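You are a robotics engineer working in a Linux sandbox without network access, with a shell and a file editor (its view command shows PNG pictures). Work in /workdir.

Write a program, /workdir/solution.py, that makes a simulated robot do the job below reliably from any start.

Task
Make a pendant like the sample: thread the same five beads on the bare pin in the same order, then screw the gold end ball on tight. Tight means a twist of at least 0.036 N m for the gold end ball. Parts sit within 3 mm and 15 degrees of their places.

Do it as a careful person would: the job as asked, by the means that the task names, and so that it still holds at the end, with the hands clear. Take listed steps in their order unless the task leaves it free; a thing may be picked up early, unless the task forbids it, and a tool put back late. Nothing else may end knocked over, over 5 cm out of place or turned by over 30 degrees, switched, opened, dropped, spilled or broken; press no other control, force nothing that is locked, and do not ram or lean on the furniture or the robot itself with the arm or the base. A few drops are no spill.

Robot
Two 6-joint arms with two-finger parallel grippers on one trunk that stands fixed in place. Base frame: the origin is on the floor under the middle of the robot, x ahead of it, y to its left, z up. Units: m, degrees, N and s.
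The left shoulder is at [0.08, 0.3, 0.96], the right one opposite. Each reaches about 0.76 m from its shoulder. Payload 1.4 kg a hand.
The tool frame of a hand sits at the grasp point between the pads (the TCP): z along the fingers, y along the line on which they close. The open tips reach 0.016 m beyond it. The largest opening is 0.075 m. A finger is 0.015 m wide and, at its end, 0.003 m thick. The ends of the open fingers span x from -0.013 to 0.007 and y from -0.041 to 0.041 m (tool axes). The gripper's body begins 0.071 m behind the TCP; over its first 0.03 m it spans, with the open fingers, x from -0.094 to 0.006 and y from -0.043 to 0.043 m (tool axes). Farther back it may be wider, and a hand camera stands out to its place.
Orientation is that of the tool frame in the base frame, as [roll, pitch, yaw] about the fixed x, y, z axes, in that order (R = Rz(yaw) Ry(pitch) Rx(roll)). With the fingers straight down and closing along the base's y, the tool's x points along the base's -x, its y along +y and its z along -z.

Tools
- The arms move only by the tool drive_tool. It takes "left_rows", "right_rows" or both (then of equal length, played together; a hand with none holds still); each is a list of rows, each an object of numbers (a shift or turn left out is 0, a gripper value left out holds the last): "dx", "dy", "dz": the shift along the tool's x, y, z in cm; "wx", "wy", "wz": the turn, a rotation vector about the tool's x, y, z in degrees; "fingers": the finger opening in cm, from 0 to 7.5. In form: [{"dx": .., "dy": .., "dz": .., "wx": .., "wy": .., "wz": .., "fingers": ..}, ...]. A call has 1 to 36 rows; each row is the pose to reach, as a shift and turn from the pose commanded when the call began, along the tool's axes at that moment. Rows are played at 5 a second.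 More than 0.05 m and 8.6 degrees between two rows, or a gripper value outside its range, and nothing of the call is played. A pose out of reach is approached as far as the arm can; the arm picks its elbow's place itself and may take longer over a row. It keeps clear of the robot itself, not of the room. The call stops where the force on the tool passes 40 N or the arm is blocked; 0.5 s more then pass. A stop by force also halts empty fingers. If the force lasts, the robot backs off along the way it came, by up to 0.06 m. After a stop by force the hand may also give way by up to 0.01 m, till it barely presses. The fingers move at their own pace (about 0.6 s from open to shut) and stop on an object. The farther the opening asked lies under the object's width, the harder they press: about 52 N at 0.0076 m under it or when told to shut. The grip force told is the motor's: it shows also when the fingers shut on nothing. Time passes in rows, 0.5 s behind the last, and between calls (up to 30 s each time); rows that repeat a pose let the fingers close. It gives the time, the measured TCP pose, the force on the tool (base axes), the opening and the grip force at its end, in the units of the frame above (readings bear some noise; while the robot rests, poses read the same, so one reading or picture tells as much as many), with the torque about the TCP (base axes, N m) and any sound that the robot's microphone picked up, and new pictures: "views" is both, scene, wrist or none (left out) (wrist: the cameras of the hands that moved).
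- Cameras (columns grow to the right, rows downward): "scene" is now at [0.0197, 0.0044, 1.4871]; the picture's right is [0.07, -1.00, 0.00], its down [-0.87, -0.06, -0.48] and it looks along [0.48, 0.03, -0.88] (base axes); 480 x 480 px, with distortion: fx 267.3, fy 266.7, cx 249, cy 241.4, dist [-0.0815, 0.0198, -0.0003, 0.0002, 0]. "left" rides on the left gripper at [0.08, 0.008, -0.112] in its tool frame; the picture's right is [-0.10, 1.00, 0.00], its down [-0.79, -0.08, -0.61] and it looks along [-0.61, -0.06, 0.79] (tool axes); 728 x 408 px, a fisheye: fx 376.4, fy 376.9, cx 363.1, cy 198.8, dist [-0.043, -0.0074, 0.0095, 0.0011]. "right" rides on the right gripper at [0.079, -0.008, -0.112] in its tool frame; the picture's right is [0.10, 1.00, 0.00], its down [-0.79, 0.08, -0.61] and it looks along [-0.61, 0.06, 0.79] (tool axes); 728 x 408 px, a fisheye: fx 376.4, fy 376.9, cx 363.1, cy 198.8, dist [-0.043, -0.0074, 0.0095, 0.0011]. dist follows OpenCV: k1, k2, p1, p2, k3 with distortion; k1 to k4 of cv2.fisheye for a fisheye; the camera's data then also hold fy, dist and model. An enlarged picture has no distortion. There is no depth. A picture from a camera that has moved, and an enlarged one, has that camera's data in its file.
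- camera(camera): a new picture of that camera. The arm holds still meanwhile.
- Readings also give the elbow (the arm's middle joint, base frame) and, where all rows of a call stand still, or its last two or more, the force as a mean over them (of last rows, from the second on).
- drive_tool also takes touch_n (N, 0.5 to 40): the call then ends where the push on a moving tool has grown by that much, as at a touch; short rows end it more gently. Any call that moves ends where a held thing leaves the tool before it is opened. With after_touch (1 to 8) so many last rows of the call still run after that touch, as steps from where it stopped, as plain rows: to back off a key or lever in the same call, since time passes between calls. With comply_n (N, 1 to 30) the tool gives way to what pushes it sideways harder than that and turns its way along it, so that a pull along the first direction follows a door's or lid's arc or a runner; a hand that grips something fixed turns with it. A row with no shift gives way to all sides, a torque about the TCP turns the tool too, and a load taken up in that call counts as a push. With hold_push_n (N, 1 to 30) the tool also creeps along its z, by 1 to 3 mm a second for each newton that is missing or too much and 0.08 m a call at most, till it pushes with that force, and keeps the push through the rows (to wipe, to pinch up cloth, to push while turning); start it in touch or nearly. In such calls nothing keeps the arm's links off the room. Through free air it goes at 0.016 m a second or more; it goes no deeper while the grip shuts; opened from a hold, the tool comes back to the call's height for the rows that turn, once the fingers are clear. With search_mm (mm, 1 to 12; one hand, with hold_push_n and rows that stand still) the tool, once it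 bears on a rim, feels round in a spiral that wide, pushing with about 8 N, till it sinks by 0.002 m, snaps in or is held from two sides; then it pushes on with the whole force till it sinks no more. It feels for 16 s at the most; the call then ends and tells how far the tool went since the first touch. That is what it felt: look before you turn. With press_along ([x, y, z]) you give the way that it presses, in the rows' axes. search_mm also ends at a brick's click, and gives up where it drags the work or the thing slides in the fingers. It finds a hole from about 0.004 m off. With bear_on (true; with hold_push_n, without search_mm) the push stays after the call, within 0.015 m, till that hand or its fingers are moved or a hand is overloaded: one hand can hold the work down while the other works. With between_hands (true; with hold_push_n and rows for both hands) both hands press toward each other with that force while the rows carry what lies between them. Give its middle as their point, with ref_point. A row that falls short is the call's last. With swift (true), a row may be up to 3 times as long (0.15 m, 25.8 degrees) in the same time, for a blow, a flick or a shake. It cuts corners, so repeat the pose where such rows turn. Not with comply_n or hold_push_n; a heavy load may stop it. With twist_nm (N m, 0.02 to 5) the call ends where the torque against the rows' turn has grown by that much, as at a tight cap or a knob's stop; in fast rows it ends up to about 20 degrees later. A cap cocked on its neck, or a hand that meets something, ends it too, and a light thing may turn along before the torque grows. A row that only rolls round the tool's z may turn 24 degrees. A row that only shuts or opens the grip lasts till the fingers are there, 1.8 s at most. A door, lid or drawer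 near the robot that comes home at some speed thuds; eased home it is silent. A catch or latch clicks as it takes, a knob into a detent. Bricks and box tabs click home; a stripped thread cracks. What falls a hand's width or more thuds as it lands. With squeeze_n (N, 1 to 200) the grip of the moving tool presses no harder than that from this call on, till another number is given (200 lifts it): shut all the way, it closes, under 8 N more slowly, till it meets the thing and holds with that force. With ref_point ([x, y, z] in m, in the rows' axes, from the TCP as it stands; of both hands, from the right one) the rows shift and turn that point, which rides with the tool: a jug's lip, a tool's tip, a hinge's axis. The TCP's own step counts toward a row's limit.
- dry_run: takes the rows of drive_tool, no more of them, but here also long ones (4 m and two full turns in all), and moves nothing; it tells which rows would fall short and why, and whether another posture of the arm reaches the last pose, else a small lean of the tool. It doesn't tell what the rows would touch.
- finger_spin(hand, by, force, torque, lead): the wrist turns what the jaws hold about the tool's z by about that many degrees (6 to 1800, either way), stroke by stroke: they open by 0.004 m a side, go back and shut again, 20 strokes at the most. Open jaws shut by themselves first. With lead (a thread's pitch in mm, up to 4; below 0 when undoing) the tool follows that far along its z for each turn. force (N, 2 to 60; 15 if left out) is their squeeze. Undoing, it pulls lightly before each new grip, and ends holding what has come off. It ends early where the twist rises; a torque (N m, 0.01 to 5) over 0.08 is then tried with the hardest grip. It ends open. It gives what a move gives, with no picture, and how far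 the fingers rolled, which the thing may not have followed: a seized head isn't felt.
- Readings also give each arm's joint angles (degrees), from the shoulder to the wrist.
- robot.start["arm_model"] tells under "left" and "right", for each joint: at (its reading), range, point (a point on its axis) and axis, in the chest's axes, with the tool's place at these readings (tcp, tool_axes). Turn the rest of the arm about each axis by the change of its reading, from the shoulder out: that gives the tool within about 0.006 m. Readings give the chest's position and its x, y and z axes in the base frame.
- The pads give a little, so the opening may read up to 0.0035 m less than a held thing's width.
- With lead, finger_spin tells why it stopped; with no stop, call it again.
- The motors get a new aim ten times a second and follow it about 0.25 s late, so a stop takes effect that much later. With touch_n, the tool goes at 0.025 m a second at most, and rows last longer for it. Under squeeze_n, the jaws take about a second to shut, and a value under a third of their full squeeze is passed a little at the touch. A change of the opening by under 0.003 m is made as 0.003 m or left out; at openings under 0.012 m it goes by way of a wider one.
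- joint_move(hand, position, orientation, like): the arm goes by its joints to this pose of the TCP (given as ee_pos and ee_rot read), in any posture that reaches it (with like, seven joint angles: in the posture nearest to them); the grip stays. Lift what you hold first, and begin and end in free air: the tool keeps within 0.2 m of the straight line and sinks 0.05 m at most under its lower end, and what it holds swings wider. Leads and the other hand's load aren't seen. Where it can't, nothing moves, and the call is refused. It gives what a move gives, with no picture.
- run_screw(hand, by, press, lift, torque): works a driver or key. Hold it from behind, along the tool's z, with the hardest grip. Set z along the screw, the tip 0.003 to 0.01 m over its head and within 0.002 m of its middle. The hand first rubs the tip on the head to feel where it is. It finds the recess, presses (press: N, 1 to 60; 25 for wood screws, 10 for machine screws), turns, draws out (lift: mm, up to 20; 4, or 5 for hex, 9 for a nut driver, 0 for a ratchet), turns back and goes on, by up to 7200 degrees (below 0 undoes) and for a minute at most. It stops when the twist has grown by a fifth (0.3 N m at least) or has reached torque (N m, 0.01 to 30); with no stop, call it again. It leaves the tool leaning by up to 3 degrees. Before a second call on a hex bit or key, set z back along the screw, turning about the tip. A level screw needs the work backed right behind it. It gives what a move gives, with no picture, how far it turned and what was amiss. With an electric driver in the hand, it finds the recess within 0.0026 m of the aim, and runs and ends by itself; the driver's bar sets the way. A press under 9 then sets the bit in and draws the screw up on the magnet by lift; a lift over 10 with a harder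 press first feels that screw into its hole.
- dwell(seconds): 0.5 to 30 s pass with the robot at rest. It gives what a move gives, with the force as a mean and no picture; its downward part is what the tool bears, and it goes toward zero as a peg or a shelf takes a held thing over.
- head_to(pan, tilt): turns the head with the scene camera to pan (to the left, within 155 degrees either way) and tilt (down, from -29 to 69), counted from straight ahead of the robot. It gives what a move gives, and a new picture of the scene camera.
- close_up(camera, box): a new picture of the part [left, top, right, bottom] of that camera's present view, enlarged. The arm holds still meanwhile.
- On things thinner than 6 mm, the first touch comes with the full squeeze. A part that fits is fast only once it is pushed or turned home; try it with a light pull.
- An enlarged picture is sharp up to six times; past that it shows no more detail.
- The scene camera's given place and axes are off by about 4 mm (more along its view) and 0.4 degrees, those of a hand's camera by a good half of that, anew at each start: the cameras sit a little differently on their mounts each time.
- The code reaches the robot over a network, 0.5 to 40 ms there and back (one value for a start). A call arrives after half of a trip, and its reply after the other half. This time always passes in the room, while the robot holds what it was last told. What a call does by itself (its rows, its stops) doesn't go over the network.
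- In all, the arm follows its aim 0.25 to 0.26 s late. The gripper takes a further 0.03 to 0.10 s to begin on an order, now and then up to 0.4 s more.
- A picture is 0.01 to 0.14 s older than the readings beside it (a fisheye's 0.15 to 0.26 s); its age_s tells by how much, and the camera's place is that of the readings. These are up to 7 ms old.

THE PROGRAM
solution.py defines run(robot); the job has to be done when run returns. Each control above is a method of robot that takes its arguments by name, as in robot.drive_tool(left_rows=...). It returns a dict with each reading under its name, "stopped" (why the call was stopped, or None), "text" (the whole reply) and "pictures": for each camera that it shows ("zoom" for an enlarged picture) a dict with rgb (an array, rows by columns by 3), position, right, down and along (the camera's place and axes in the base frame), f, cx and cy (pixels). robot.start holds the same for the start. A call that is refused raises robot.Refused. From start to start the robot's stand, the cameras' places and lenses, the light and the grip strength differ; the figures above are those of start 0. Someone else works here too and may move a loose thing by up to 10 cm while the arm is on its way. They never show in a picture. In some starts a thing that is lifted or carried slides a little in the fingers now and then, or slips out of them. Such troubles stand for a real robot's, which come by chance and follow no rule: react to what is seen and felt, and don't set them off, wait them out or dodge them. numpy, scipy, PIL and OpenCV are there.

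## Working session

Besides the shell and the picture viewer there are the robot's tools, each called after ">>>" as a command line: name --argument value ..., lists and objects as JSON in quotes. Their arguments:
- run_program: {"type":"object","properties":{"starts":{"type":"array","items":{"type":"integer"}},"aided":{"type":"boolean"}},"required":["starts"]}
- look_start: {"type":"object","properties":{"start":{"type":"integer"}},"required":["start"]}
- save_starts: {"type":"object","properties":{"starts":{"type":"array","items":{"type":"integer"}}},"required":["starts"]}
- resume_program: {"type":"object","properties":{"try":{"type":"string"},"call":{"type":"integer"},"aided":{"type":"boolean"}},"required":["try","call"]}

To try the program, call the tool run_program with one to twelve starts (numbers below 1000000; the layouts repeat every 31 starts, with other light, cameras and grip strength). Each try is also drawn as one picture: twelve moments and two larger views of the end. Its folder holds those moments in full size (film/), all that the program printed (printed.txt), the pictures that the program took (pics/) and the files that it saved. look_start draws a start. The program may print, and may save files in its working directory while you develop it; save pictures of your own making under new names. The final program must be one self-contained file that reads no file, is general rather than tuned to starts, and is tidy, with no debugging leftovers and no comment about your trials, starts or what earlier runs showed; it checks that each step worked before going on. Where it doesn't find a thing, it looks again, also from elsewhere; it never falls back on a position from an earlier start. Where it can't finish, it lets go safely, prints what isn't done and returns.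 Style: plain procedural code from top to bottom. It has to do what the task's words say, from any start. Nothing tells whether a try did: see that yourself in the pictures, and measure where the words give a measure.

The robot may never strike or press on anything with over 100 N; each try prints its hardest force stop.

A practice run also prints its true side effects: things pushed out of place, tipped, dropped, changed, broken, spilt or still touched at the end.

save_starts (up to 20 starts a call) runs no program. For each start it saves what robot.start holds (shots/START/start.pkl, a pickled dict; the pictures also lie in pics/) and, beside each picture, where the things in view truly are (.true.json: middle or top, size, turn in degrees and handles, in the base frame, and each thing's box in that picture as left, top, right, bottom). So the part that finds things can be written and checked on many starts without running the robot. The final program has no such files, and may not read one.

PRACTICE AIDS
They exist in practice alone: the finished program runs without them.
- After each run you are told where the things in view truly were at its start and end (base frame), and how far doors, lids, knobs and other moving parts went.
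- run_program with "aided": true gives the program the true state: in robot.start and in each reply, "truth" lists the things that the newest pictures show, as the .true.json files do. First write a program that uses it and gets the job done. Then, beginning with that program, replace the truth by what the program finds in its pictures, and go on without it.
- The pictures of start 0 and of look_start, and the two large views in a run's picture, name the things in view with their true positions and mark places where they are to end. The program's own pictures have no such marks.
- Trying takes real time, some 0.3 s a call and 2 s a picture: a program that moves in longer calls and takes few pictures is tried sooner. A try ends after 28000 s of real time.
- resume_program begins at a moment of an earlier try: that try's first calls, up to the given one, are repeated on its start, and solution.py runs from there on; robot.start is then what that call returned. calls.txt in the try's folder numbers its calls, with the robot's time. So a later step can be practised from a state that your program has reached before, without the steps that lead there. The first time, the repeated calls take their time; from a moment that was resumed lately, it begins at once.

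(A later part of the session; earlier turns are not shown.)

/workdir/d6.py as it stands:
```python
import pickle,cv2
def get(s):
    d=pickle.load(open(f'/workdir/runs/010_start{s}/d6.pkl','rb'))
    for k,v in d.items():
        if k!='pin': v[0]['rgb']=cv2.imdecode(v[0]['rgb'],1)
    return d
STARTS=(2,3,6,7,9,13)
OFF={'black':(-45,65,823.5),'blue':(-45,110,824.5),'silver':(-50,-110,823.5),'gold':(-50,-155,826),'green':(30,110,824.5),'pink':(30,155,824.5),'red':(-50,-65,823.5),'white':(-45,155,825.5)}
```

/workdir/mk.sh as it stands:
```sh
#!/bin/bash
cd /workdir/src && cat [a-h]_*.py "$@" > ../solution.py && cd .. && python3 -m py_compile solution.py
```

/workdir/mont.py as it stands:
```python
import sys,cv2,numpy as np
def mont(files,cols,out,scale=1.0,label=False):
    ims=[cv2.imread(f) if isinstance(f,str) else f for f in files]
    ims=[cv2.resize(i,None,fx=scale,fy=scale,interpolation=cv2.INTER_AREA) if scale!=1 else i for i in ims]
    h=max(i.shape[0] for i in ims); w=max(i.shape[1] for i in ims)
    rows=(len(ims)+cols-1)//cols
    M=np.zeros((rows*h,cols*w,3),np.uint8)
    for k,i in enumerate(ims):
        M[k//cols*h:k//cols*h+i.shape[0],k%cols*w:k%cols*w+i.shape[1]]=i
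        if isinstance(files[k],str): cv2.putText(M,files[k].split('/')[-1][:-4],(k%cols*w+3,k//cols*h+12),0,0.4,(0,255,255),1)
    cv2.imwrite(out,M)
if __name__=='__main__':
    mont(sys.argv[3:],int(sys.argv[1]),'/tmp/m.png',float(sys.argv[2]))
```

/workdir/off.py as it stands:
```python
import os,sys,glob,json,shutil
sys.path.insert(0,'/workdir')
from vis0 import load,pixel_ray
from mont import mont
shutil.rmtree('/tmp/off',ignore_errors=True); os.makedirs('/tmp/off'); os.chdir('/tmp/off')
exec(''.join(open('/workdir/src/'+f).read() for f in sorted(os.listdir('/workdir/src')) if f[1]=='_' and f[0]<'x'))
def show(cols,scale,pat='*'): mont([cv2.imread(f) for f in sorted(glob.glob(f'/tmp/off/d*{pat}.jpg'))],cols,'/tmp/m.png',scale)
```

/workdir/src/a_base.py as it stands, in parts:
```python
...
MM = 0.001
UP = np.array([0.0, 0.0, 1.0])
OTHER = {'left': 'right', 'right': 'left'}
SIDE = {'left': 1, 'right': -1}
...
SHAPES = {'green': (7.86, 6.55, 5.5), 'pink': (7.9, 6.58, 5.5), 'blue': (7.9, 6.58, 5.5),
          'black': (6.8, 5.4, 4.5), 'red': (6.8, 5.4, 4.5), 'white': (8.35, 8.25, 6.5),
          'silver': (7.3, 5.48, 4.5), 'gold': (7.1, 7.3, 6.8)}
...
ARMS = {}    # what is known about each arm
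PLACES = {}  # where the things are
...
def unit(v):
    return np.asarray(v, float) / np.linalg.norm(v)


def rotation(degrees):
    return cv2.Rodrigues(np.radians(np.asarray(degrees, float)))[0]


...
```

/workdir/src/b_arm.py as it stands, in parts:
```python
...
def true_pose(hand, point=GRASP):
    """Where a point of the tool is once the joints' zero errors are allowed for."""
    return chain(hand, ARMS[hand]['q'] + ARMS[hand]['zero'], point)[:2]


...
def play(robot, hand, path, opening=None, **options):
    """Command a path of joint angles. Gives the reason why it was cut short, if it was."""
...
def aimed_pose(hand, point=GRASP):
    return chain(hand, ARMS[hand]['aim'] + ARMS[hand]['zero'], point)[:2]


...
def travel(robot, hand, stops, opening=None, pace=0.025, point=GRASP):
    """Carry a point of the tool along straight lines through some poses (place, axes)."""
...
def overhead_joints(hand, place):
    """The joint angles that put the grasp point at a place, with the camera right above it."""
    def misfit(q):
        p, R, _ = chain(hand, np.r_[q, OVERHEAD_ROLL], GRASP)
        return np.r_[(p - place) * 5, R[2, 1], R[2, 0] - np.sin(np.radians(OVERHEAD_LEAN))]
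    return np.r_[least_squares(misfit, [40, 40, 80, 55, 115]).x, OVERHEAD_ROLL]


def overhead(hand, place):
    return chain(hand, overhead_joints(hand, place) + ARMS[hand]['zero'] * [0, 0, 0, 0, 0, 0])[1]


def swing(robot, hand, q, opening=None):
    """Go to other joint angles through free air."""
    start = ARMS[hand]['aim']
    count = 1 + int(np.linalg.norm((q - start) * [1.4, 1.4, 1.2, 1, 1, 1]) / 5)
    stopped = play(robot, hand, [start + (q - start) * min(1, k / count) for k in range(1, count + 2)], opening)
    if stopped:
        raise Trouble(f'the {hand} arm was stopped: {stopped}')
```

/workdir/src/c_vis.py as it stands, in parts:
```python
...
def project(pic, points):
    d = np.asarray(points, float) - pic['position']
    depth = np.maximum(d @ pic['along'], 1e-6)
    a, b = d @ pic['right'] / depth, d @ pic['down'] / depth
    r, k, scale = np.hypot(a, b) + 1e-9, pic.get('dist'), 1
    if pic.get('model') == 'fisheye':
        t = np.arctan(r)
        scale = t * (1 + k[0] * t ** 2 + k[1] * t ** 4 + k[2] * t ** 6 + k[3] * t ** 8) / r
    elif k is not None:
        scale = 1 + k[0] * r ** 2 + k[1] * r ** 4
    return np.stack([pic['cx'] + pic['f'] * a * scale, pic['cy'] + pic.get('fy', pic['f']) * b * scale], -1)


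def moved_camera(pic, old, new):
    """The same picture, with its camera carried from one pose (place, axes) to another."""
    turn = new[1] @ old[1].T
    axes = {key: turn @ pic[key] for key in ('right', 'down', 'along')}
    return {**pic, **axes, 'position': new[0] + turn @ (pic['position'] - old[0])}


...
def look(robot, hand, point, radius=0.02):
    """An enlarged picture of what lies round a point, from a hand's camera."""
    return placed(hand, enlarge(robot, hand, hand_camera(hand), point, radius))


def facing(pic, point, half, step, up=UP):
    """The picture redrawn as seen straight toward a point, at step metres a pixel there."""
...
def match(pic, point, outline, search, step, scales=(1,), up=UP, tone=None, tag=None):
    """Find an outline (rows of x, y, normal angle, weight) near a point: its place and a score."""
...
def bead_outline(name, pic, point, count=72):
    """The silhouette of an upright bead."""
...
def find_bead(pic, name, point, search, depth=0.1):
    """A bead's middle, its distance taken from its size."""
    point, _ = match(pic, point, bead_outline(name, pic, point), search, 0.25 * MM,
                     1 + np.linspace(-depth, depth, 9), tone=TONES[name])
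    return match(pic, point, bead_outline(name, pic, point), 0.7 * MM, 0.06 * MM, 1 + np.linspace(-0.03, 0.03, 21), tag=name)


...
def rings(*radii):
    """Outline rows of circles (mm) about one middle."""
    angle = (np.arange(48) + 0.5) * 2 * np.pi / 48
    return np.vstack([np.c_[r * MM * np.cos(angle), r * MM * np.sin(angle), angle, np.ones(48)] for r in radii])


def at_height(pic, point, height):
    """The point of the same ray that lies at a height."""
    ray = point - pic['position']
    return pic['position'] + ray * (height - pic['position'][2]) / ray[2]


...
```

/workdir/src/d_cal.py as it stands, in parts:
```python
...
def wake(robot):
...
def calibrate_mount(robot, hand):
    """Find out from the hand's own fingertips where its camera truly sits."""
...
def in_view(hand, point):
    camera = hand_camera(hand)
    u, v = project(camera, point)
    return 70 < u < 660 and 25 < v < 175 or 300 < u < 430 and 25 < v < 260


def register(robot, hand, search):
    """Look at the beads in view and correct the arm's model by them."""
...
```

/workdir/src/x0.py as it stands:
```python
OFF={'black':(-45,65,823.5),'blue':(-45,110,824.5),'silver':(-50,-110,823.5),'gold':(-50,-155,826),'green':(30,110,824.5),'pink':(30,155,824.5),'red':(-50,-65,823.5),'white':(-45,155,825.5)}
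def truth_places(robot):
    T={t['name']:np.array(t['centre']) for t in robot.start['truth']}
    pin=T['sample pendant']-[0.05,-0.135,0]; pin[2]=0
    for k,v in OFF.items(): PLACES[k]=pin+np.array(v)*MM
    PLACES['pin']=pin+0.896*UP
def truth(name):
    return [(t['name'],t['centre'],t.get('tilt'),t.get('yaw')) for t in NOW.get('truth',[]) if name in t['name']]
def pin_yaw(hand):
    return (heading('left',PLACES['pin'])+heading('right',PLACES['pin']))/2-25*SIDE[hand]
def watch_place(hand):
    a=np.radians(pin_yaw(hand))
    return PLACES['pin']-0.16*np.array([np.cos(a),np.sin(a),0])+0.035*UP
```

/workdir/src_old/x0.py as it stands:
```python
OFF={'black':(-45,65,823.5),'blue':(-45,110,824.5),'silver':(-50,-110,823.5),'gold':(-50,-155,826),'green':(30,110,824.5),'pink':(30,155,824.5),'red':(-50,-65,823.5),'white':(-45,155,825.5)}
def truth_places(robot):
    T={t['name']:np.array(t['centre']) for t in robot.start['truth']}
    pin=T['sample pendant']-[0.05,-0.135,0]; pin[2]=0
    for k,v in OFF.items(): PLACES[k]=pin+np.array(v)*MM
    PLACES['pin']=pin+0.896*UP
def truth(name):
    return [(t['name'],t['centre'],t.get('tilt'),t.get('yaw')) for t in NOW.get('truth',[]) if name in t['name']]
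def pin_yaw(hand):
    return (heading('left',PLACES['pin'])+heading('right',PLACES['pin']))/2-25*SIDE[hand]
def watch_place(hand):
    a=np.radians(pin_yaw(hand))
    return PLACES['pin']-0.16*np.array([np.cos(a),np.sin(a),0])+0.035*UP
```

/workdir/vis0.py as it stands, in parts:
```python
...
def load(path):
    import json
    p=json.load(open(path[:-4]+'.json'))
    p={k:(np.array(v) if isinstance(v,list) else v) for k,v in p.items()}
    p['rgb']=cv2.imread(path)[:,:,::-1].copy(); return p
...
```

View /tmp/m.png

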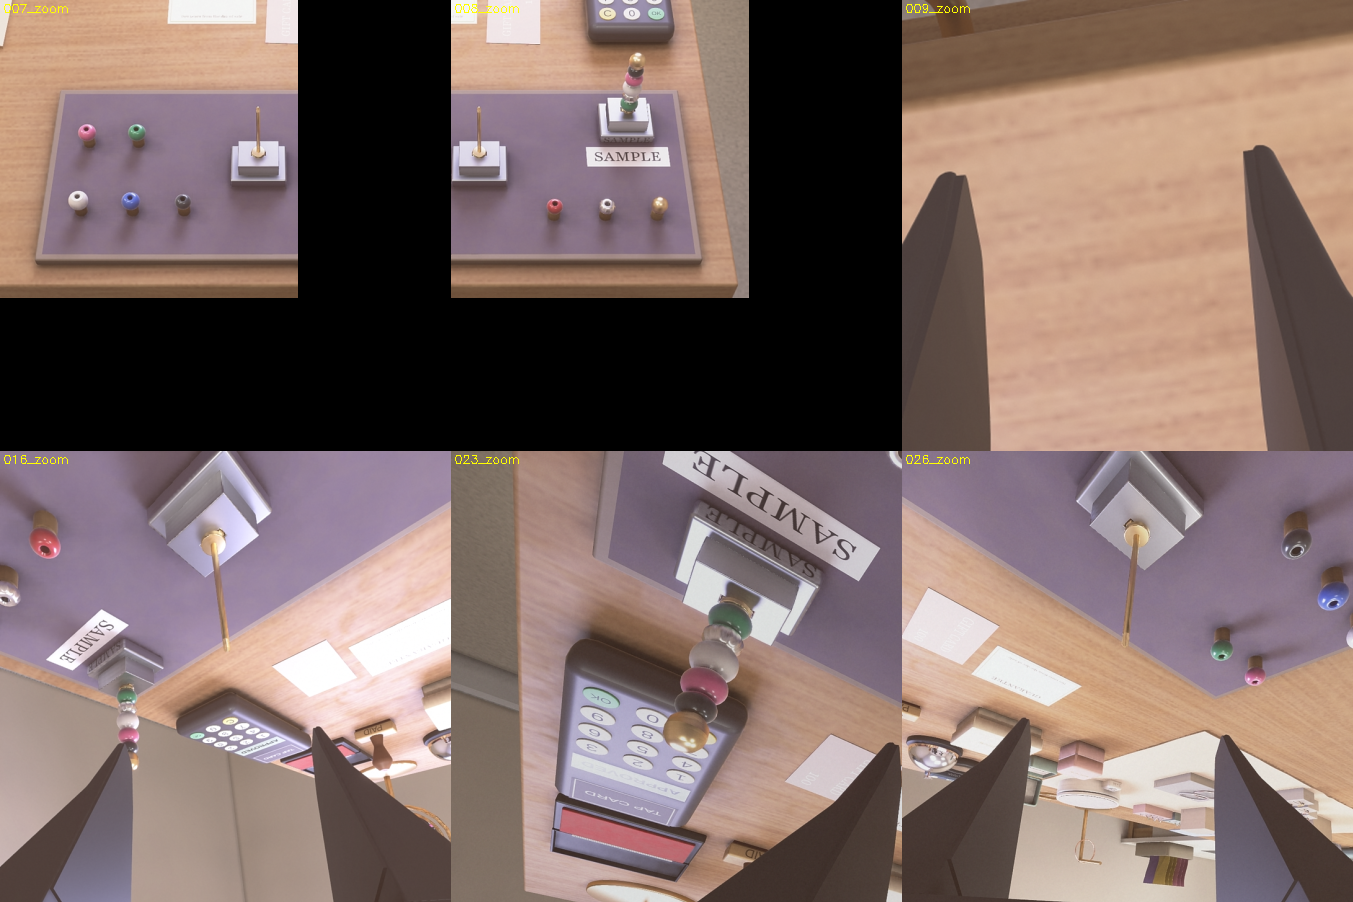

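```bash
cd /workdir; cat > src/x11.py <<'E'
def run(robot):
    wake(robot); truth_places(robot)
    for h in OTHER:
        p,R=true_pose(h)
        travel(robot,h,[(p+0.09*UP,R)],opening=0.034)
        calibrate_mount(robot,h)
        swing(robot,h,overhead_joints(h,np.array([0.33,0.36*SIDE[h],0.97])))
    pin=PLACES['pin']; out=[]
    hands=['left','right'] if pin[1]>-0.06 else ['right']
    for hand in hands:
        stops={'left':[(-0.075,0.11,0.87),(-0.05,0.04,0.925)],'right':[(-0.075,-0.11,0.87),(-0.05,-0.04,0.925)]}
        stops=stops[hand] if len(hands)==2 else stops['right']+stops['left'][::-1]
        for k,(x,y,z) in enumerate(stops):
            P=np.array([pin[0]+x,pin[1]+y,z]); Q=np.r_[P[:2],0.93]
            if k==0:
                swing(robot,hand,overhead_joints(hand,Q),0.075)
                register(robot,hand,0.03)
            p,R=aimed_pose(hand)
            travel(robot,hand,[(np.r_[p[:2],0.93],R),(Q,overhead(hand,Q)),(P,overhead(hand,P))])
            robot.dwell(seconds=1); play(robot,hand,[ARMS[hand]['aim']])
            pics={n:look(robot,hand,PLACES[n]-(0.04*UP if n=='pin' else 0),0.04 if n=='pin' else 0.02) for n in PLACES if in_view(hand,PLACES[n]-(0.04*UP if n=='pin' else 0))}
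            for pic in pics.values(): pic['rgb']=cv2.imencode('.png',pic['rgb'])[1]
            out.append((hand,pics))
        p,R=aimed_pose(hand)
        travel(robot,hand,[(np.r_[p[:2],0.93],R)])
        swing(robot,hand,overhead_joints(hand,np.array([0.33,0.36*SIDE[hand],0.97])))
    pickle.dump((out,PLACES),open('top.pkl','wb'))
E
./mk.sh x0.py x11.py
```

```text
(no output)
```

>>> run_program --starts '[1,3,6,7]' --aided true

```text
start 1: the program ran to its end; ended at 57 s after 51 calls; force stops 0; side effects: none; picture: runs/027_start1/film.png
truly, at the start (base frame, m): green glass bead middle [0.505, 0.16, 0.824], turned -90.0 degrees; fluted silver bead middle [0.425, -0.06, 0.823], turned -90.0 degrees; white pearl bead middle [0.43, 0.205, 0.825], turned -90.0 degrees; pink glass bead middle [0.505, 0.205, 0.824], turned -90.0 degrees; black glass bead middle [0.43, 0.115, 0.823], turned -90.0 degrees; gold end ball middle [0.425, -0.105, 0.826], turned -90.0 degrees; blue glass bead middle [0.43, 0.16, 0.824], turned -90.0 degrees; packing drawer middle [0.553, 0.3, 0.699], slid to 0.0 (shut 0.0, open 0.28); sample pendant middle [0.525, -0.085, 0.861], turned -90.0 degrees; bare pendant pin middle [0.475, 0.05, 0.857], turned -90.0 degrees; bead board middle [0.475, 0.05, 0.816], turned -90.0 degrees; red glass bead middle [0.425, -0.015, 0.823], turned -90.0 degrees; terminal enter key middle [0.651, -0.124, 0.827], slid to -0.0 (shut 0.0, open 0.002); terminal zero key middle [0.651, -0.1, 0.827], slid to -0.0 (shut 0.0, open 0.002); terminal nine key middle [0.672, -0.124, 0.827], slid to -0.0 (shut 0.0, open 0.002); terminal clear key middle [0.651, -0.076, 0.827], slid to -0.0 (shut 0.0, open 0.002)
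truly, at the end (base frame, m): green glass bead middle [0.505, 0.16, 0.824], turned -90.0 degrees; fluted silver bead middle [0.425, -0.06, 0.823], turned -90.0 degrees; white pearl bead middle [0.43, 0.205, 0.825], turned -90.0 degrees; pink glass bead middle [0.505, 0.205, 0.824], turned -90.0 degrees; black glass bead middle [0.43, 0.115, 0.823], turned -90.0 degrees; gold end ball middle [0.425, -0.105, 0.826], turned -90.0 degrees; blue glass bead middle [0.43, 0.16, 0.824], turned -90.0 degrees; sample pendant middle [0.525, -0.085, 0.861], turned -90.0 degrees; packing drawer middle [0.553, 0.3, 0.699], slid to 0.0 (shut 0.0, open 0.28); bare pendant pin middle [0.475, 0.05, 0.857], turned -90.0 degrees; red glass bead middle [0.425, -0.015, 0.823], turned -90.0 degrees; bead board middle [0.475, 0.05, 0.816], turned -90.0 degrees; terminal enter key middle [0.651, -0.124, 0.827], slid to -0.0 (shut 0.0, open 0.002); terminal zero key middle [0.651, -0.1, 0.827], slid to -0.0 (shut 0.0, open 0.002); terminal nine key middle [0.672, -0.124, 0.827], slid to -0.0 (shut 0.0, open 0.002)
truly, parts that move: packing drawer slides from 0 (shut) to 280 (open) mm: 0 at the start, 0 to 0 on the way, 0 at the end; terminal enter key slides from 0 (shut) to 2 (open) mm: -0 at the start, -0 to -0 on the way, -0 at the end; terminal zero key slides from 0 (shut) to 2 (open) mm: -0 at the start, -0 to -0 on the way, -0 at the end; terminal nine key slides from 0 (shut) to 2 (open) mm: -0 at the start, -0 to -0 on the way, -0 at the end; terminal clear key slides from 0 (shut) to 2 (open) mm: -0 at the start, -0 to -0 on the way, -0 at the end; terminal eight key slides from 0 (shut) to 2 (open) mm: -0 at the start, -0 to -0 on the way, -0 at the end; terminal six key slides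 from 0 (shut) to 2 (open) mm: -0 at the start, -0 to -0 on the way, -0 at the end; terminal seven key slides from 0 (shut) to 2 (open) mm: -0 at the start, -0 to -0 on the way, -0 at the end

start 3: the program ran to its end; ended at 45 s after 45 calls; force stops 0; side effects: none; picture: runs/027_start3/film.png
truly, at the start (base frame, m): green glass bead middle [0.455, -0.04, 0.824], turned -90.0 degrees; fluted silver bead middle [0.375, -0.26, 0.823], turned -90.0 degrees; white pearl bead middle [0.38, 0.005, 0.825], turned -90.0 degrees; pink glass bead middle [0.455, 0.005, 0.824], turned -90.0 degrees; black glass bead middle [0.38, -0.085, 0.823], turned -90.0 degrees; gold end ball middle [0.375, -0.305, 0.826], turned -90.0 degrees; sample pendant middle [0.475, -0.285, 0.861], turned -90.0 degrees; red glass bead middle [0.375, -0.215, 0.823], turned -90.0 degrees; bare pendant pin middle [0.425, -0.15, 0.857], turned -90.0 degrees; bead board middle [0.425, -0.15, 0.816], turned -90.0 degrees; terminal zero key middle [0.601, -0.3, 0.827], slid to -0.0 (shut 0.0, open 0.002); terminal enter key middle [0.601, -0.324, 0.827], slid to -0.0 (shut 0.0, open 0.002); terminal clear key middle [0.601, -0.276, 0.827], slid to -0.0 (shut 0.0, open 0.002); terminal eight key middle [0.622, -0.3, 0.827], slid to -0.0 (shut 0.0, open 0.002); terminal nine key middle [0.622, -0.324, 0.827], slid to -0.0 (shut 0.0, open 0.002); terminal seven key middle [0.622, -0.276, 0.827], slid to -0.0 (shut 0.0, open 0.002)
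truly, at the end (base frame, m): green glass bead middle [0.455, -0.04, 0.824], turned -90.0 degrees; white pearl bead middle [0.38, 0.005, 0.825], turned -90.0 degrees; pink glass bead middle [0.455, 0.005, 0.824], turned -90.0 degrees; black glass bead middle [0.38, -0.085, 0.823], turned -90.0 degrees; sample pendant middle [0.475, -0.285, 0.861], turned -90.0 degrees; bare pendant pin middle [0.425, -0.15, 0.857], turned -90.0 degrees; bead board middle [0.425, -0.15, 0.816], turned -90.0 degrees; terminal enter key middle [0.601, -0.324, 0.827], slid to -0.0 (shut 0.0, open 0.002); terminal zero key middle [0.601, -0.3, 0.827], slid to -0.0 (shut 0.0, open 0.002); terminal clear key middle [0.601, -0.276, 0.827], slid to -0.0 (shut 0.0, open 0.002); terminal nine key middle [0.622, -0.324, 0.827], slid to -0.0 (shut 0.0, open 0.002); terminal eight key middle [0.622, -0.3, 0.827], slid to -0.0 (shut 0.0, open 0.002); terminal seven key middle [0.622, -0.276, 0.827], slid to -0.0 (shut 0.0, open 0.002); terminal six key middle [0.643, -0.324, 0.827], slid to -0.0 (shut 0.0, open 0.002); terminal five key middle [0.643, -0.3, 0.827], slid to -0.0 (shut 0.0, open 0.002); blue glass bead middle [0.38, -0.04, 0.824], turned -90.0 degrees
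truly, parts that move: terminal zero key slides from 0 (shut) to 2 (open) mm: -0 at the start, -0 to -0 on the way, -0 at the end; terminal enter key slides from 0 (shut) to 2 (open) mm: -0 at the start, -0 to -0 on the way, -0 at the end; terminal clear key slides from 0 (shut) to 2 (open) mm: -0 at the start, -0 to -0 on the way, -0 at the end; terminal eight key slides from 0 (shut) to 2 (open) mm: -0 at the start, -0 to -0 on the way, -0 at the end; terminal nine key slides from 0 (shut) to 2 (open) mm: -0 at the start, -0 to -0 on the way, -0 at the end; terminal seven key slides from 0 (shut) to 2 (open) mm: -0 at the start, -0 to -0 on the way, -0 at the end; packing drawer slides from 0 (shut) to 280 (open) mm: 0 at the start, 0 to 0 on the way, 0 at the end; terminal six key slides from 0 (shut) to 2 (open) mm: -0 at the start, -0 to -0 on the way, -0 at the end

start 6: the program ran to its end; ended at 57 s after 59 calls; force stops 0; side effects: none; picture: runs/027_start6/film.png
truly, at the start (base frame, m): green glass bead middle [0.405, 0.06, 0.824], turned -90.0 degrees; fluted silver bead middle [0.325, -0.16, 0.823], turned -90.0 degrees; white pearl bead middle [0.33, 0.105, 0.825], turned -90.0 degrees; pink glass bead middle [0.405, 0.105, 0.824], turned -90.0 degrees; black glass bead middle [0.33, 0.015, 0.823], turned -90.0 degrees; gold end ball middle [0.325, -0.205, 0.826], turned -90.0 degrees; sample pendant middle [0.425, -0.185, 0.861], turned -90.0 degrees; terminal enter key middle [0.551, -0.224, 0.827], slid to -0.0 (shut 0.0, open 0.002); terminal zero key middle [0.551, -0.2, 0.827], slid to -0.0 (shut 0.0, open 0.002); terminal nine key middle [0.572, -0.224, 0.827], slid to -0.0 (shut 0.0, open 0.002); terminal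 clear key middle [0.551, -0.176, 0.827], slid to -0.0 (shut 0.0, open 0.002); terminal eight key middle [0.572, -0.2, 0.827], slid to -0.0 (shut 0.0, open 0.002); red glass bead middle [0.325, -0.115, 0.823], turned -90.0 degrees; terminal six key middle [0.593, -0.224, 0.827], slid to -0.0 (shut 0.0, open 0.002); packing drawer middle [0.453, 0.2, 0.699], slid to 0.0 (shut 0.0, open 0.28); terminal seven key middle [0.572, -0.176, 0.827], slid to -0.0 (shut 0.0, open 0.002)
truly, at the end (base frame, m): green glass bead middle [0.405, 0.06, 0.824], turned -90.0 degrees; white pearl bead middle [0.33, 0.105, 0.825], turned -90.0 degrees; pink glass bead middle [0.405, 0.105, 0.824], turned -90.0 degrees; black glass bead middle [0.33, 0.015, 0.823], turned -90.0 degrees; sample pendant middle [0.425, -0.185, 0.861], turned -90.0 degrees; red glass bead middle [0.325, -0.115, 0.823], turned -90.0 degrees; terminal enter key middle [0.551, -0.224, 0.827], slid to -0.0 (shut 0.0, open 0.002); terminal zero key middle [0.551, -0.2, 0.827], slid to -0.0 (shut 0.0, open 0.002); terminal nine key middle [0.572, -0.224, 0.827], slid to -0.0 (shut 0.0, open 0.002); terminal clear key middle [0.551, -0.176, 0.827], slid to -0.0 (shut 0.0, open 0.002); terminal eight key middle [0.572, -0.2, 0.827], slid to -0.0 (shut 0.0, open 0.002); terminal six key middle [0.593, -0.224, 0.827], slid to -0.0 (shut 0.0, open 0.002); blue glass bead middle [0.33, 0.06, 0.824], turned -90.0 degrees; terminal seven key middle [0.572, -0.176, 0.827], slid to -0.0 (shut 0.0, open 0.002); bare pendant pin middle [0.375, -0.05, 0.857], turned -90.0 degrees; packing drawer middle [0.453, 0.2, 0.699], slid to 0.0 (shut 0.0, open 0.28)
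truly, parts that move: terminal enter key slides from 0 (shut) to 2 (open) mm: -0 at the start, -0 to -0 on the way, -0 at the end; terminal zero key slides from 0 (shut) to 2 (open) mm: -0 at the start, -0 to -0 on the way, -0 at the end; terminal nine key slides from 0 (shut) to 2 (open) mm: -0 at the start, -0 to -0 on the way, -0 at the end; terminal clear key slides from 0 (shut) to 2 (open) mm: -0 at the start, -0 to -0 on the way, -0 at the end; terminal eight key slides from 0 (shut) to 2 (open) mm: -0 at the start, -0 to -0 on the way, -0 at the end; terminal six key slides from 0 (shut) to 2 (open) mm: -0 at the start, -0 to -0 on the way, -0 at the end; packing drawer slides from 0 (shut) to 280 (open) mm: 0 at the start, 0 to 0 on the way, 0 at the end; terminal seven key slides from 0 (shut) to 2 (open) mm: -0 at the start, -0 to -0 on the way, -0 at the end

start 7: the program ran to its end; ended at 59 s after 48 calls; force stops 0; side effects: none; picture: runs/027_start7/film.png
truly, at the start (base frame, m): green glass bead middle [0.555, 0.11, 0.824], turned -90.0 degrees; fluted silver bead middle [0.475, -0.11, 0.823], turned -90.0 degrees; white pearl bead middle [0.48, 0.155, 0.825], turned -90.0 degrees; pink glass bead middle [0.555, 0.155, 0.824], turned -90.0 degrees; black glass bead middle [0.48, 0.065, 0.823], turned -90.0 degrees; gold end ball middle [0.475, -0.155, 0.826], turned -90.0 degrees; blue glass bead middle [0.48, 0.11, 0.824], turned -90.0 degrees; sample pendant middle [0.575, -0.135, 0.861], turned -90.0 degrees; red glass bead middle [0.475, -0.065, 0.823], turned -90.0 degrees; packing drawer middle [0.603, 0.25, 0.699], slid to 0.0 (shut 0.0, open 0.28); bare pendant pin middle [0.525, 0.0, 0.857], turned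 -90.0 degrees; bead board middle [0.525, 0.0, 0.816], turned -90.0 degrees; terminal enter key middle [0.701, -0.174, 0.827], slid to -0.0 (shut 0.0, open 0.002); terminal zero key middle [0.701, -0.15, 0.827], slid to -0.0 (shut 0.0, open 0.002); terminal clear key middle [0.701, -0.126, 0.827], slid to -0.0 (shut 0.0, open 0.002); terminal eight key middle [0.722, -0.15, 0.827], slid to -0.0 (shut 0.0, open 0.002)
truly, at the end (base frame, m): green glass bead middle [0.555, 0.11, 0.824], turned -90.0 degrees; fluted silver bead middle [0.475, -0.11, 0.823], turned -90.0 degrees; white pearl bead middle [0.48, 0.155, 0.825], turned -90.0 degrees; pink glass bead middle [0.555, 0.155, 0.824], turned -90.0 degrees; black glass bead middle [0.48, 0.065, 0.823], turned -90.0 degrees; gold end ball middle [0.475, -0.155, 0.826], turned -90.0 degrees; blue glass bead middle [0.48, 0.11, 0.824], turned -90.0 degrees; sample pendant middle [0.575, -0.135, 0.861], turned -90.0 degrees; red glass bead middle [0.475, -0.065, 0.823], turned -90.0 degrees; packing drawer middle [0.603, 0.25, 0.699], slid to 0.0 (shut 0.0, open 0.28); bare pendant pin middle [0.525, 0.0, 0.857], turned -90.0 degrees; bead board middle [0.525, 0.0, 0.816], turned -90.0 degrees; terminal enter key middle [0.701, -0.174, 0.827], slid to -0.0 (shut 0.0, open 0.002); terminal zero key middle [0.701, -0.15, 0.827], slid to -0.0 (shut 0.0, open 0.002)
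truly, parts that move: packing drawer slides from 0 (shut) to 280 (open) mm: 0 at the start, 0 to 0 on the way, 0 at the end; terminal enter key slides from 0 (shut) to 2 (open) mm: -0 at the start, -0 to -0 on the way, -0 at the end; terminal zero key slides from 0 (shut) to 2 (open) mm: -0 at the start, -0 to -0 on the way, -0 at the end; terminal clear key slides from 0 (shut) to 2 (open) mm: -0 at the start, -0 to -0 on the way, -0 at the end; terminal eight key slides from 0 (shut) to 2 (open) mm: -0 at the start, -0 to -0 on the way, -0 at the end; terminal six key slides from 0 (shut) to 2 (open) mm: -0 at the start, -0 to -0 on the way, -0 at the end; terminal seven key slides from 0 (shut) to 2 (open) mm: -0 at the start, -0 to -0 on the way, -0 at the end
```

```bash
cd /workdir; cat > t27.py <<'E'
exec(open('/workdir/off.py').read())
def get27(s):
    out,PL=pickle.load(open(f'/workdir/runs/027_start{s}/top.pkl','rb'))
    for h,pics in out:
        for p in pics.values(): p['rgb']=cv2.imdecode(p['rgb'],1)
    return out,PL
E
python3 - <<'E'
exec(open('/workdir/t27.py').read())
ims=[]
for s in (1,3,6,7):
    out,PL=get27(s)
    print(s,[(h,list(p)) for h,p in out])
    for n in ('green','pink','white','black','silver','gold'):
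        c=[(unit(p[n]['position']-PL[n])[2]/np.linalg.norm(p[n]['position']-PL[n]),p[n]) for h,p in out if n in p]
        pic=max(c,key=lambda x:x[0])[1]
        pt,sc=find_bead(pic,n,PL[n],10*MM)
        im=facing(pic,pt,10*MM,0.085*MM)[0].astype(np.uint8)[:,:,::-1].copy()
        for x in bead_outline(n,pic,pt)[::3,:2]/(0.085*MM)+118: cv2.circle(im,tuple(np.round(x).astype(int)),0,(0,255,255),-1)
        cv2.putText(im,f'{sc:.2f}',(2,14),0,0.5,(0,255,0)); ims.append(im)
mont(ims,6,'/tmp/m.png')
E
```

```text
1 [('left', ['black', 'blue', 'white', 'pin']), ('left', ['black', 'blue', 'white', 'pin']), ('right', ['silver', 'gold', 'red', 'pin']), ('right', ['black', 'silver', 'gold', 'green', 'pink', 'red', 'pin'])]
3 [('right', ['silver', 'gold', 'red', 'pin']), ('right', ['silver', 'gold', 'green', 'red', 'pin']), ('right', ['black', 'blue', 'silver', 'gold', 'green', 'pink', 'red', 'pin']), ('right', ['black', 'blue', 'red', 'white'])]
6 [('left', ['black', 'blue', 'red', 'white']), ('left', ['black', 'blue', 'silver', 'gold', 'green', 'pink', 'red', 'white', 'pin']), ('right', ['silver', 'gold', 'red', 'pin']), ('right', ['black', 'blue', 'silver', 'gold', 'green', 'pink', 'red', 'pin'])]
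7 [('left', ['black', 'blue', 'white', 'pin']), ('left', ['black', 'blue', 'white', 'pin']), ('right', ['silver', 'gold', 'red', 'pin']), ('right', ['silver', 'gold', 'green', 'pink', 'red', 'pin'])]
```

View /tmp/m.png

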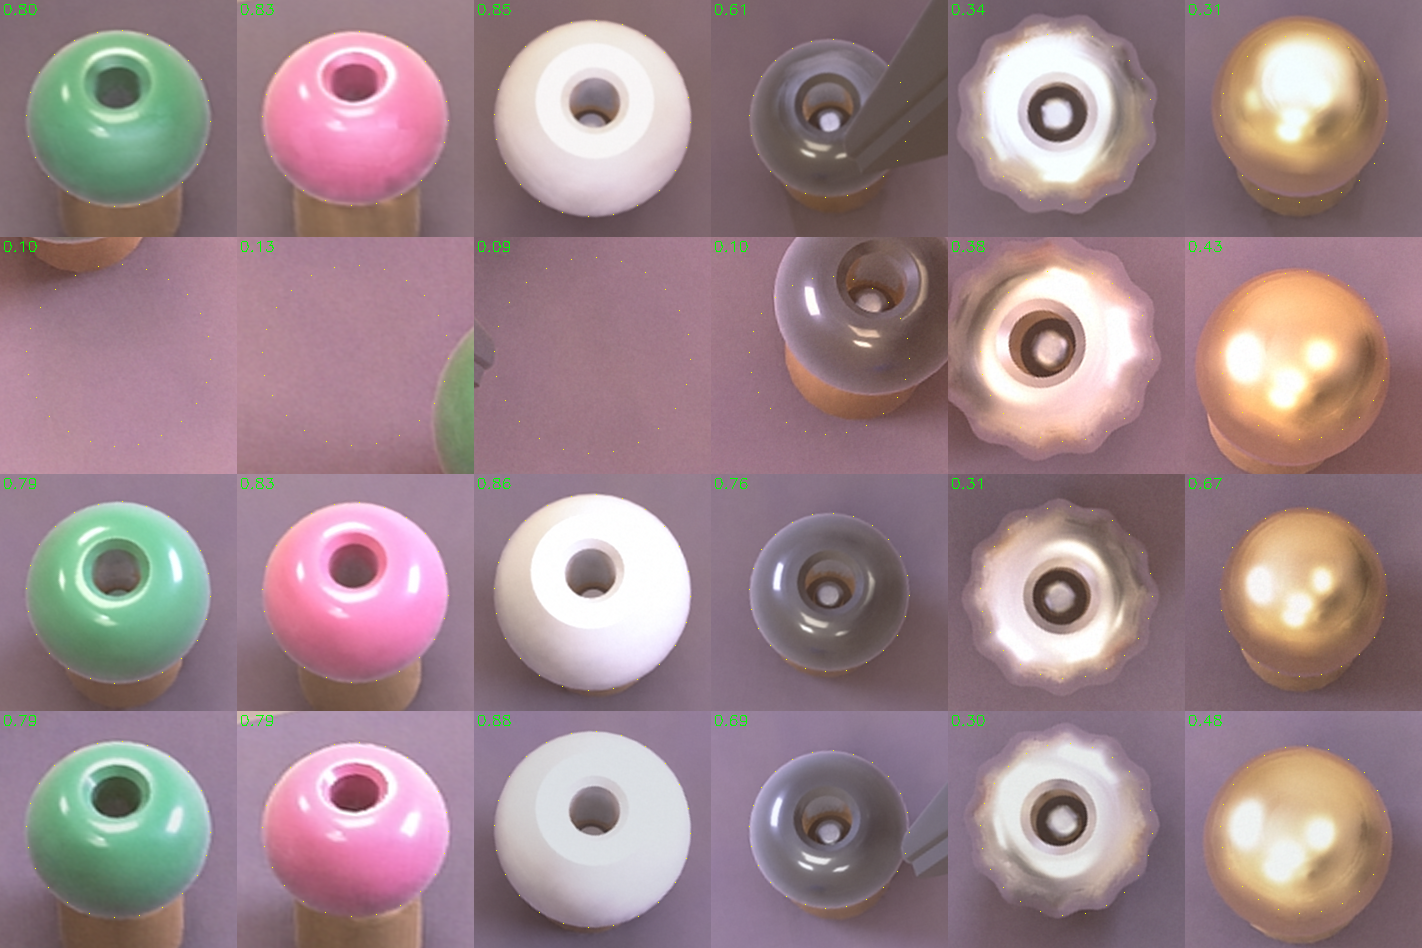

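```bash
cd /workdir; cat >> t27.py <<'E'
def pnp(pics,PL,names):
    """refine camera pose from bearings of names; returns transform function"""
    ref=next(iter(pics.values())); c=ref['position']
    obs={}
    def mv(pic,x): return moved_camera(pic,(c,np.eye(3)),(c+x[:3]*MM,rotation(x[3:])))
    x=np.zeros(6)
    for reach in (25*MM,3*MM):
        obs={}
        for n in names:
            if n not in pics: continue
            pic=mv(pics[n],x)
            if n=='silver':
                if reach>0.01: continue
                P=PL[n]+4.1*MM*UP
                if unit(pic['position']-P)[2]<0.9: continue
                pt,sc=match(pic,P,rings(1.9,2.7),reach,0.06*MM); sc+=0.2
            else:
                P=PL[n]; pt,sc=find_bead(pic,n,P,reach,0.06)
            if sc>0.5: obs[n]=(rotation(x[3:]).T@(pt-pic['position']),P)
        def mis(x):
            r=[]
            for n,(d,P) in obs.items():
                ray=unit(rotation(x[3:])@d); v=(P-c-x[:3]*MM)/MM; r+=list((v-ray*(v@ray))/0.15)
            return np.r_[r,x[:3]/10,x[3:]/2]
        f=least_squares(mis,x,loss='soft_l1'); x=f.x
    return {n:mv(p,x) for n,p in pics.items()},x,obs,np.abs(f.fun[:-6]).max()*0.15 if obs else 9
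E
python3 - <<'E'
exec(open('/workdir/t27.py').read())
res=[]
for s in (1,3,6,7):
    out,PL=get27(s)
    for h,pics in out:
        pp,x,obs,e=pnp(pics,PL,('green','pink','blue','white','black','red','silver'))
        rad={n:SHAPES[n][0]*np.linalg.norm(P-pp[n]['position'])/np.linalg.norm(d) for n,(d,P) in obs.items() if n!='silver'}
        print(s,h,x,round(e,2),{k:round(v,2) for k,v in rad.items()},'silver' in obs)
        res.append((s,h,pp,PL,len(obs),e))
pickle.dump(res,open('/tmp/pp27.pkl','wb'))
E
```

```text
1 left [-0.92 -3.09  0.65  0.77  0.12  0.11] 0.04 {'blue': np.float64(7.99), 'white': np.float64(8.48), 'black': np.float64(7.05)} False
1 left [-0.62 -3.55 -0.68  0.62  0.1   0.07] 0.07 {'blue': np.float64(8.01), 'white': np.float64(8.47), 'black': np.float64(6.58)} False
1 right [ 0.1   0.9  -1.81  0.05 -0.04 -0.25] 0.0 {'red': np.float64(6.94)} True
1 right [ 0.72 -1.34 -3.33  0.29  0.74 -0.18] 0.05 {'green': np.float64(8.03), 'pink': np.float64(8.02), 'black': np.float64(6.59), 'red': np.float64(7.01)} True
3 right [0. 0. 0. 0. 0. 0.] 9 {} False
3 right [ 4.83 -2.76 -0.32 -0.48 -0.84  0.11] 0.0 {'red': np.float64(7.42)} False
3 right [ 0.  0.  0. -0.  0.  0.] 9 {} False
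3 right [ 9.61  5.22 -5.62  1.64 -1.13  0.96] 0.0 {'red': np.float64(7.42)} False
6 left [ 1.14 -4.88  0.84  0.65 -0.3  -0.35] 0.04 {'blue': np.float64(7.99), 'white': np.float64(8.5), 'black': np.float64(7.0), 'red': np.float64(6.8)} False
6 left [ 3.79 -2.23  1.47  0.78  1.16 -0.12] 0.07 {'green': np.float64(8.0), 'pink': np.float64(8.02), 'blue': np.float64(8.0), 'white': np.float64(8.45), 'black': np.float64(7.0), 'red': np.float64(6.79)} False
6 right [ 1.36  0.21 -2.39 -0.06 -0.15  0.38] 0.0 {'red': np.float64(6.82)} True
6 right [ 3.74 -4.9  -1.31  0.86  1.47  0.11] 0.11 {'green': np.float64(7.93), 'pink': np.float64(7.95), 'blue': np.float64(7.99), 'black': np.float64(6.86), 'red': np.float64(6.98)} True
7 left [-2.06 -5.65  0.88  1.1   0.28 -0.32] 0.05 {'blue': np.float64(7.99), 'white': np.float64(8.46), 'black': np.float64(7.06)} False
7 left [-0.3  -5.77 -0.43  1.1   0.05 -0.27] 0.08 {'blue': np.float64(8.01), 'white': np.float64(8.45), 'black': np.float64(6.89)} False
7 right [-0.09 -1.93 -0.02 -0.25  0.01 -0.01] 0.0 {} True
7 right [ -2.14 -13.49   1.71   2.49  -0.91   0.21] 0.12 {'green': np.float64(7.93), 'pink': np.float64(7.95), 'red': np.float64(6.99)} True
```

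```bash
cd /workdir; cat runs/027_start3/dbg.txt | cut -c1-200; cat col1.py | head -40; python3 - <<'E'
import glob,sys,cv2
sys.path.insert(0,'/workdir')
from mont import mont
fs=[f'shots/{s}/pics/000_{c}.png' for s in (3,1,2,4,8,12,15,19,22,25,27,30) for c in ('right',)]
mont(fs,4,'/tmp/m.png',0.48)
E
```

```text
   1.6 mount left [ 2.68 -0.59 -1.54] 1.0177188719120003 [ 0.29 34.29 -0.06]
  10.0 mount right [ 4.17 -1.83 -2.97] 1.031737243922481 [ -0.25 -33.63   0.21]
  19.1 zeros right [ 1.38 -1.81 -0.23  2.59  2.4  -2.59] [3.3 4.1]
  19.1 zeros right [ 3.04 -3.35 -2.53  6.5   3.88 -1.01] [6.5 4.1 8.2]
from d6 import *
from vis0 import *
np.set_printoptions(linewidth=200,suppress=True,precision=2)
def feats(pic,P,shape):
    a=shape[0]*0.001
    img,ex,ey,n=facing(pic,P,2.2*a,a/12)
    y,x=np.mgrid[-n:n+1,-n:n+1]/12
    r=np.hypot(x,y)
    L=np.log(np.maximum(img,0)+8)
    inner=L[(np.hypot(x,(y-0.05)*1.6)<0.7)]
    ring=np.median(L[(r>1.4)&(r<2.2)&(y<0.7)],0)
    c=np.median(inner,0); g=inner.mean(1)
    f=lambda c:np.array([c.mean(),c[0]-c[1],c[2]-c[1]])
    return np.r_[f(c),f(ring),np.percentile(g,85)-np.percentile(g,15)]
if __name__=='__main__':
    rows=[]
    for s in STARTS:
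        d=get(s)
        for k,o in OFF.items():
            X=d['pin']+np.array(o)*0.001
            pic=d['tileL' if o[1]>0 else 'tileR'][0]
            P,sc=find_round(pic,X,SHAPES[k],0.015,depth=0,fine=0.0002)
            rows.append(('scene',s,k,sc,feats(pic,P,SHAPES[k])))
        print(s,(P-X)*1000)
    for s in (1,5):
        for h,S,p,zs,B in pickle.load(open(f'runs/008_start{s}/cal.pkl','rb')):
            for k,z in zs.items():
                z['rgb']=cv2.imdecode(z['rgb'],1); kk=k.replace('fluted','silver')
                if s==1 and h=='right' and B[k][1]>0.1: continue
                P,sc=find_round(z,B[k],SHAPES[kk],0.012)
                if sc>0.45: rows.append(('hand',s,kk,sc,feats(z,P,SHAPES[kk])))
    pickle.dump(rows,open('col.pkl','wb'))
    for k in OFF:
        for c in('scene','hand'):
            F=np.array([r[4] for r in rows if r[2]==k and r[0]==c]); R=np.c_[F[:,:3]-F[:,3:6],F[:,6]]
            print(k,c,len(F),'abs',F[:,:3].mean(0),F[:,:3].std(0),'rel',np.median(R,0),R.min(0),R.max(0),'sc',np.min([r[3] for r in rows if r[2]==k and r[0]==c]).round(2))
    F=np.array([r[4] for r in rows]); print(F[:,3:6].mean(0),F[:,3:6].min(0),F[:,3:6].max(0))
```

View /tmp/m.png

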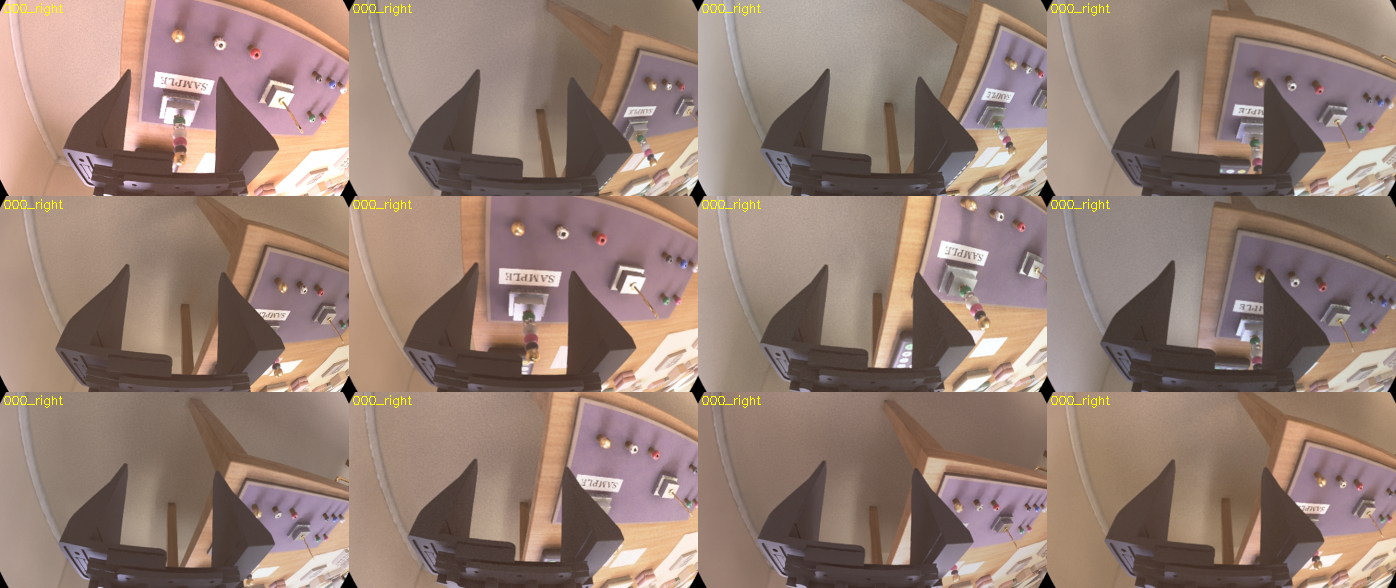

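```bash
cd /workdir; python3 - <<'E'
exec(open('/workdir/t27.py').read())
res=pickle.load(open('/tmp/pp27.pkl','rb'))
def level(pic,mid,half,step):
    g=np.arange(-int(half/step),int(half/step)+1)*step
    pts=mid+g[None,:,None]*[0,-1,0]+g[:,None,None]*[-1,0,0]
    uv=project(pic,pts).astype(np.float32)
    return cv2.remap(pic['rgb'],uv[...,0],uv[...,1],cv2.INTER_CUBIC)[:,:,::-1].copy()
ims=[]
for s,h,pp,PL,n,e in res:
    if 'pin' in pp and n>=3 and s!=3:
        pic=pp['pin']; mid=np.r_[PL['pin'][:2],0.833]
        im=level(pic,mid,0.035,0.0002); c=175
        def box(a,b,z,col):
            P=[at_height(pic,np.r_[mid[:2]+np.array([i*a,j*b])*MM,z],0.833)-mid for i,j in((1,1),(1,-1),(-1,-1),(-1,1))]
            for p in P: cv2.circle(im,(int(round(c-p[1]/0.0002)),int(round(c-p[0]/0.0002))),1,col,-1)
        box(14,17,0.833,(0,0,255)); box(19,24,0.813,(0,255,0)); box(0,0,0.896,(255,0,0))
        ims.append(im); print(s,h,(pic['position']-PL['pin'])/MM)
mont(ims,4,'/tmp/m.png')
E
```

```text
1 left [-53.28 112.62 120.54]
1 left [-28.83  40.54 173.98]
1 right [-25.04 -37.67 172.85]
6 left [-24.32  35.03 176.72]
6 right [-22.44 -42.98 177.92]
7 left [-54.13 106.85 123.59]
7 left [-28.65  38.23 175.64]
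7 right [-33.8  -52.72 174.84]
```

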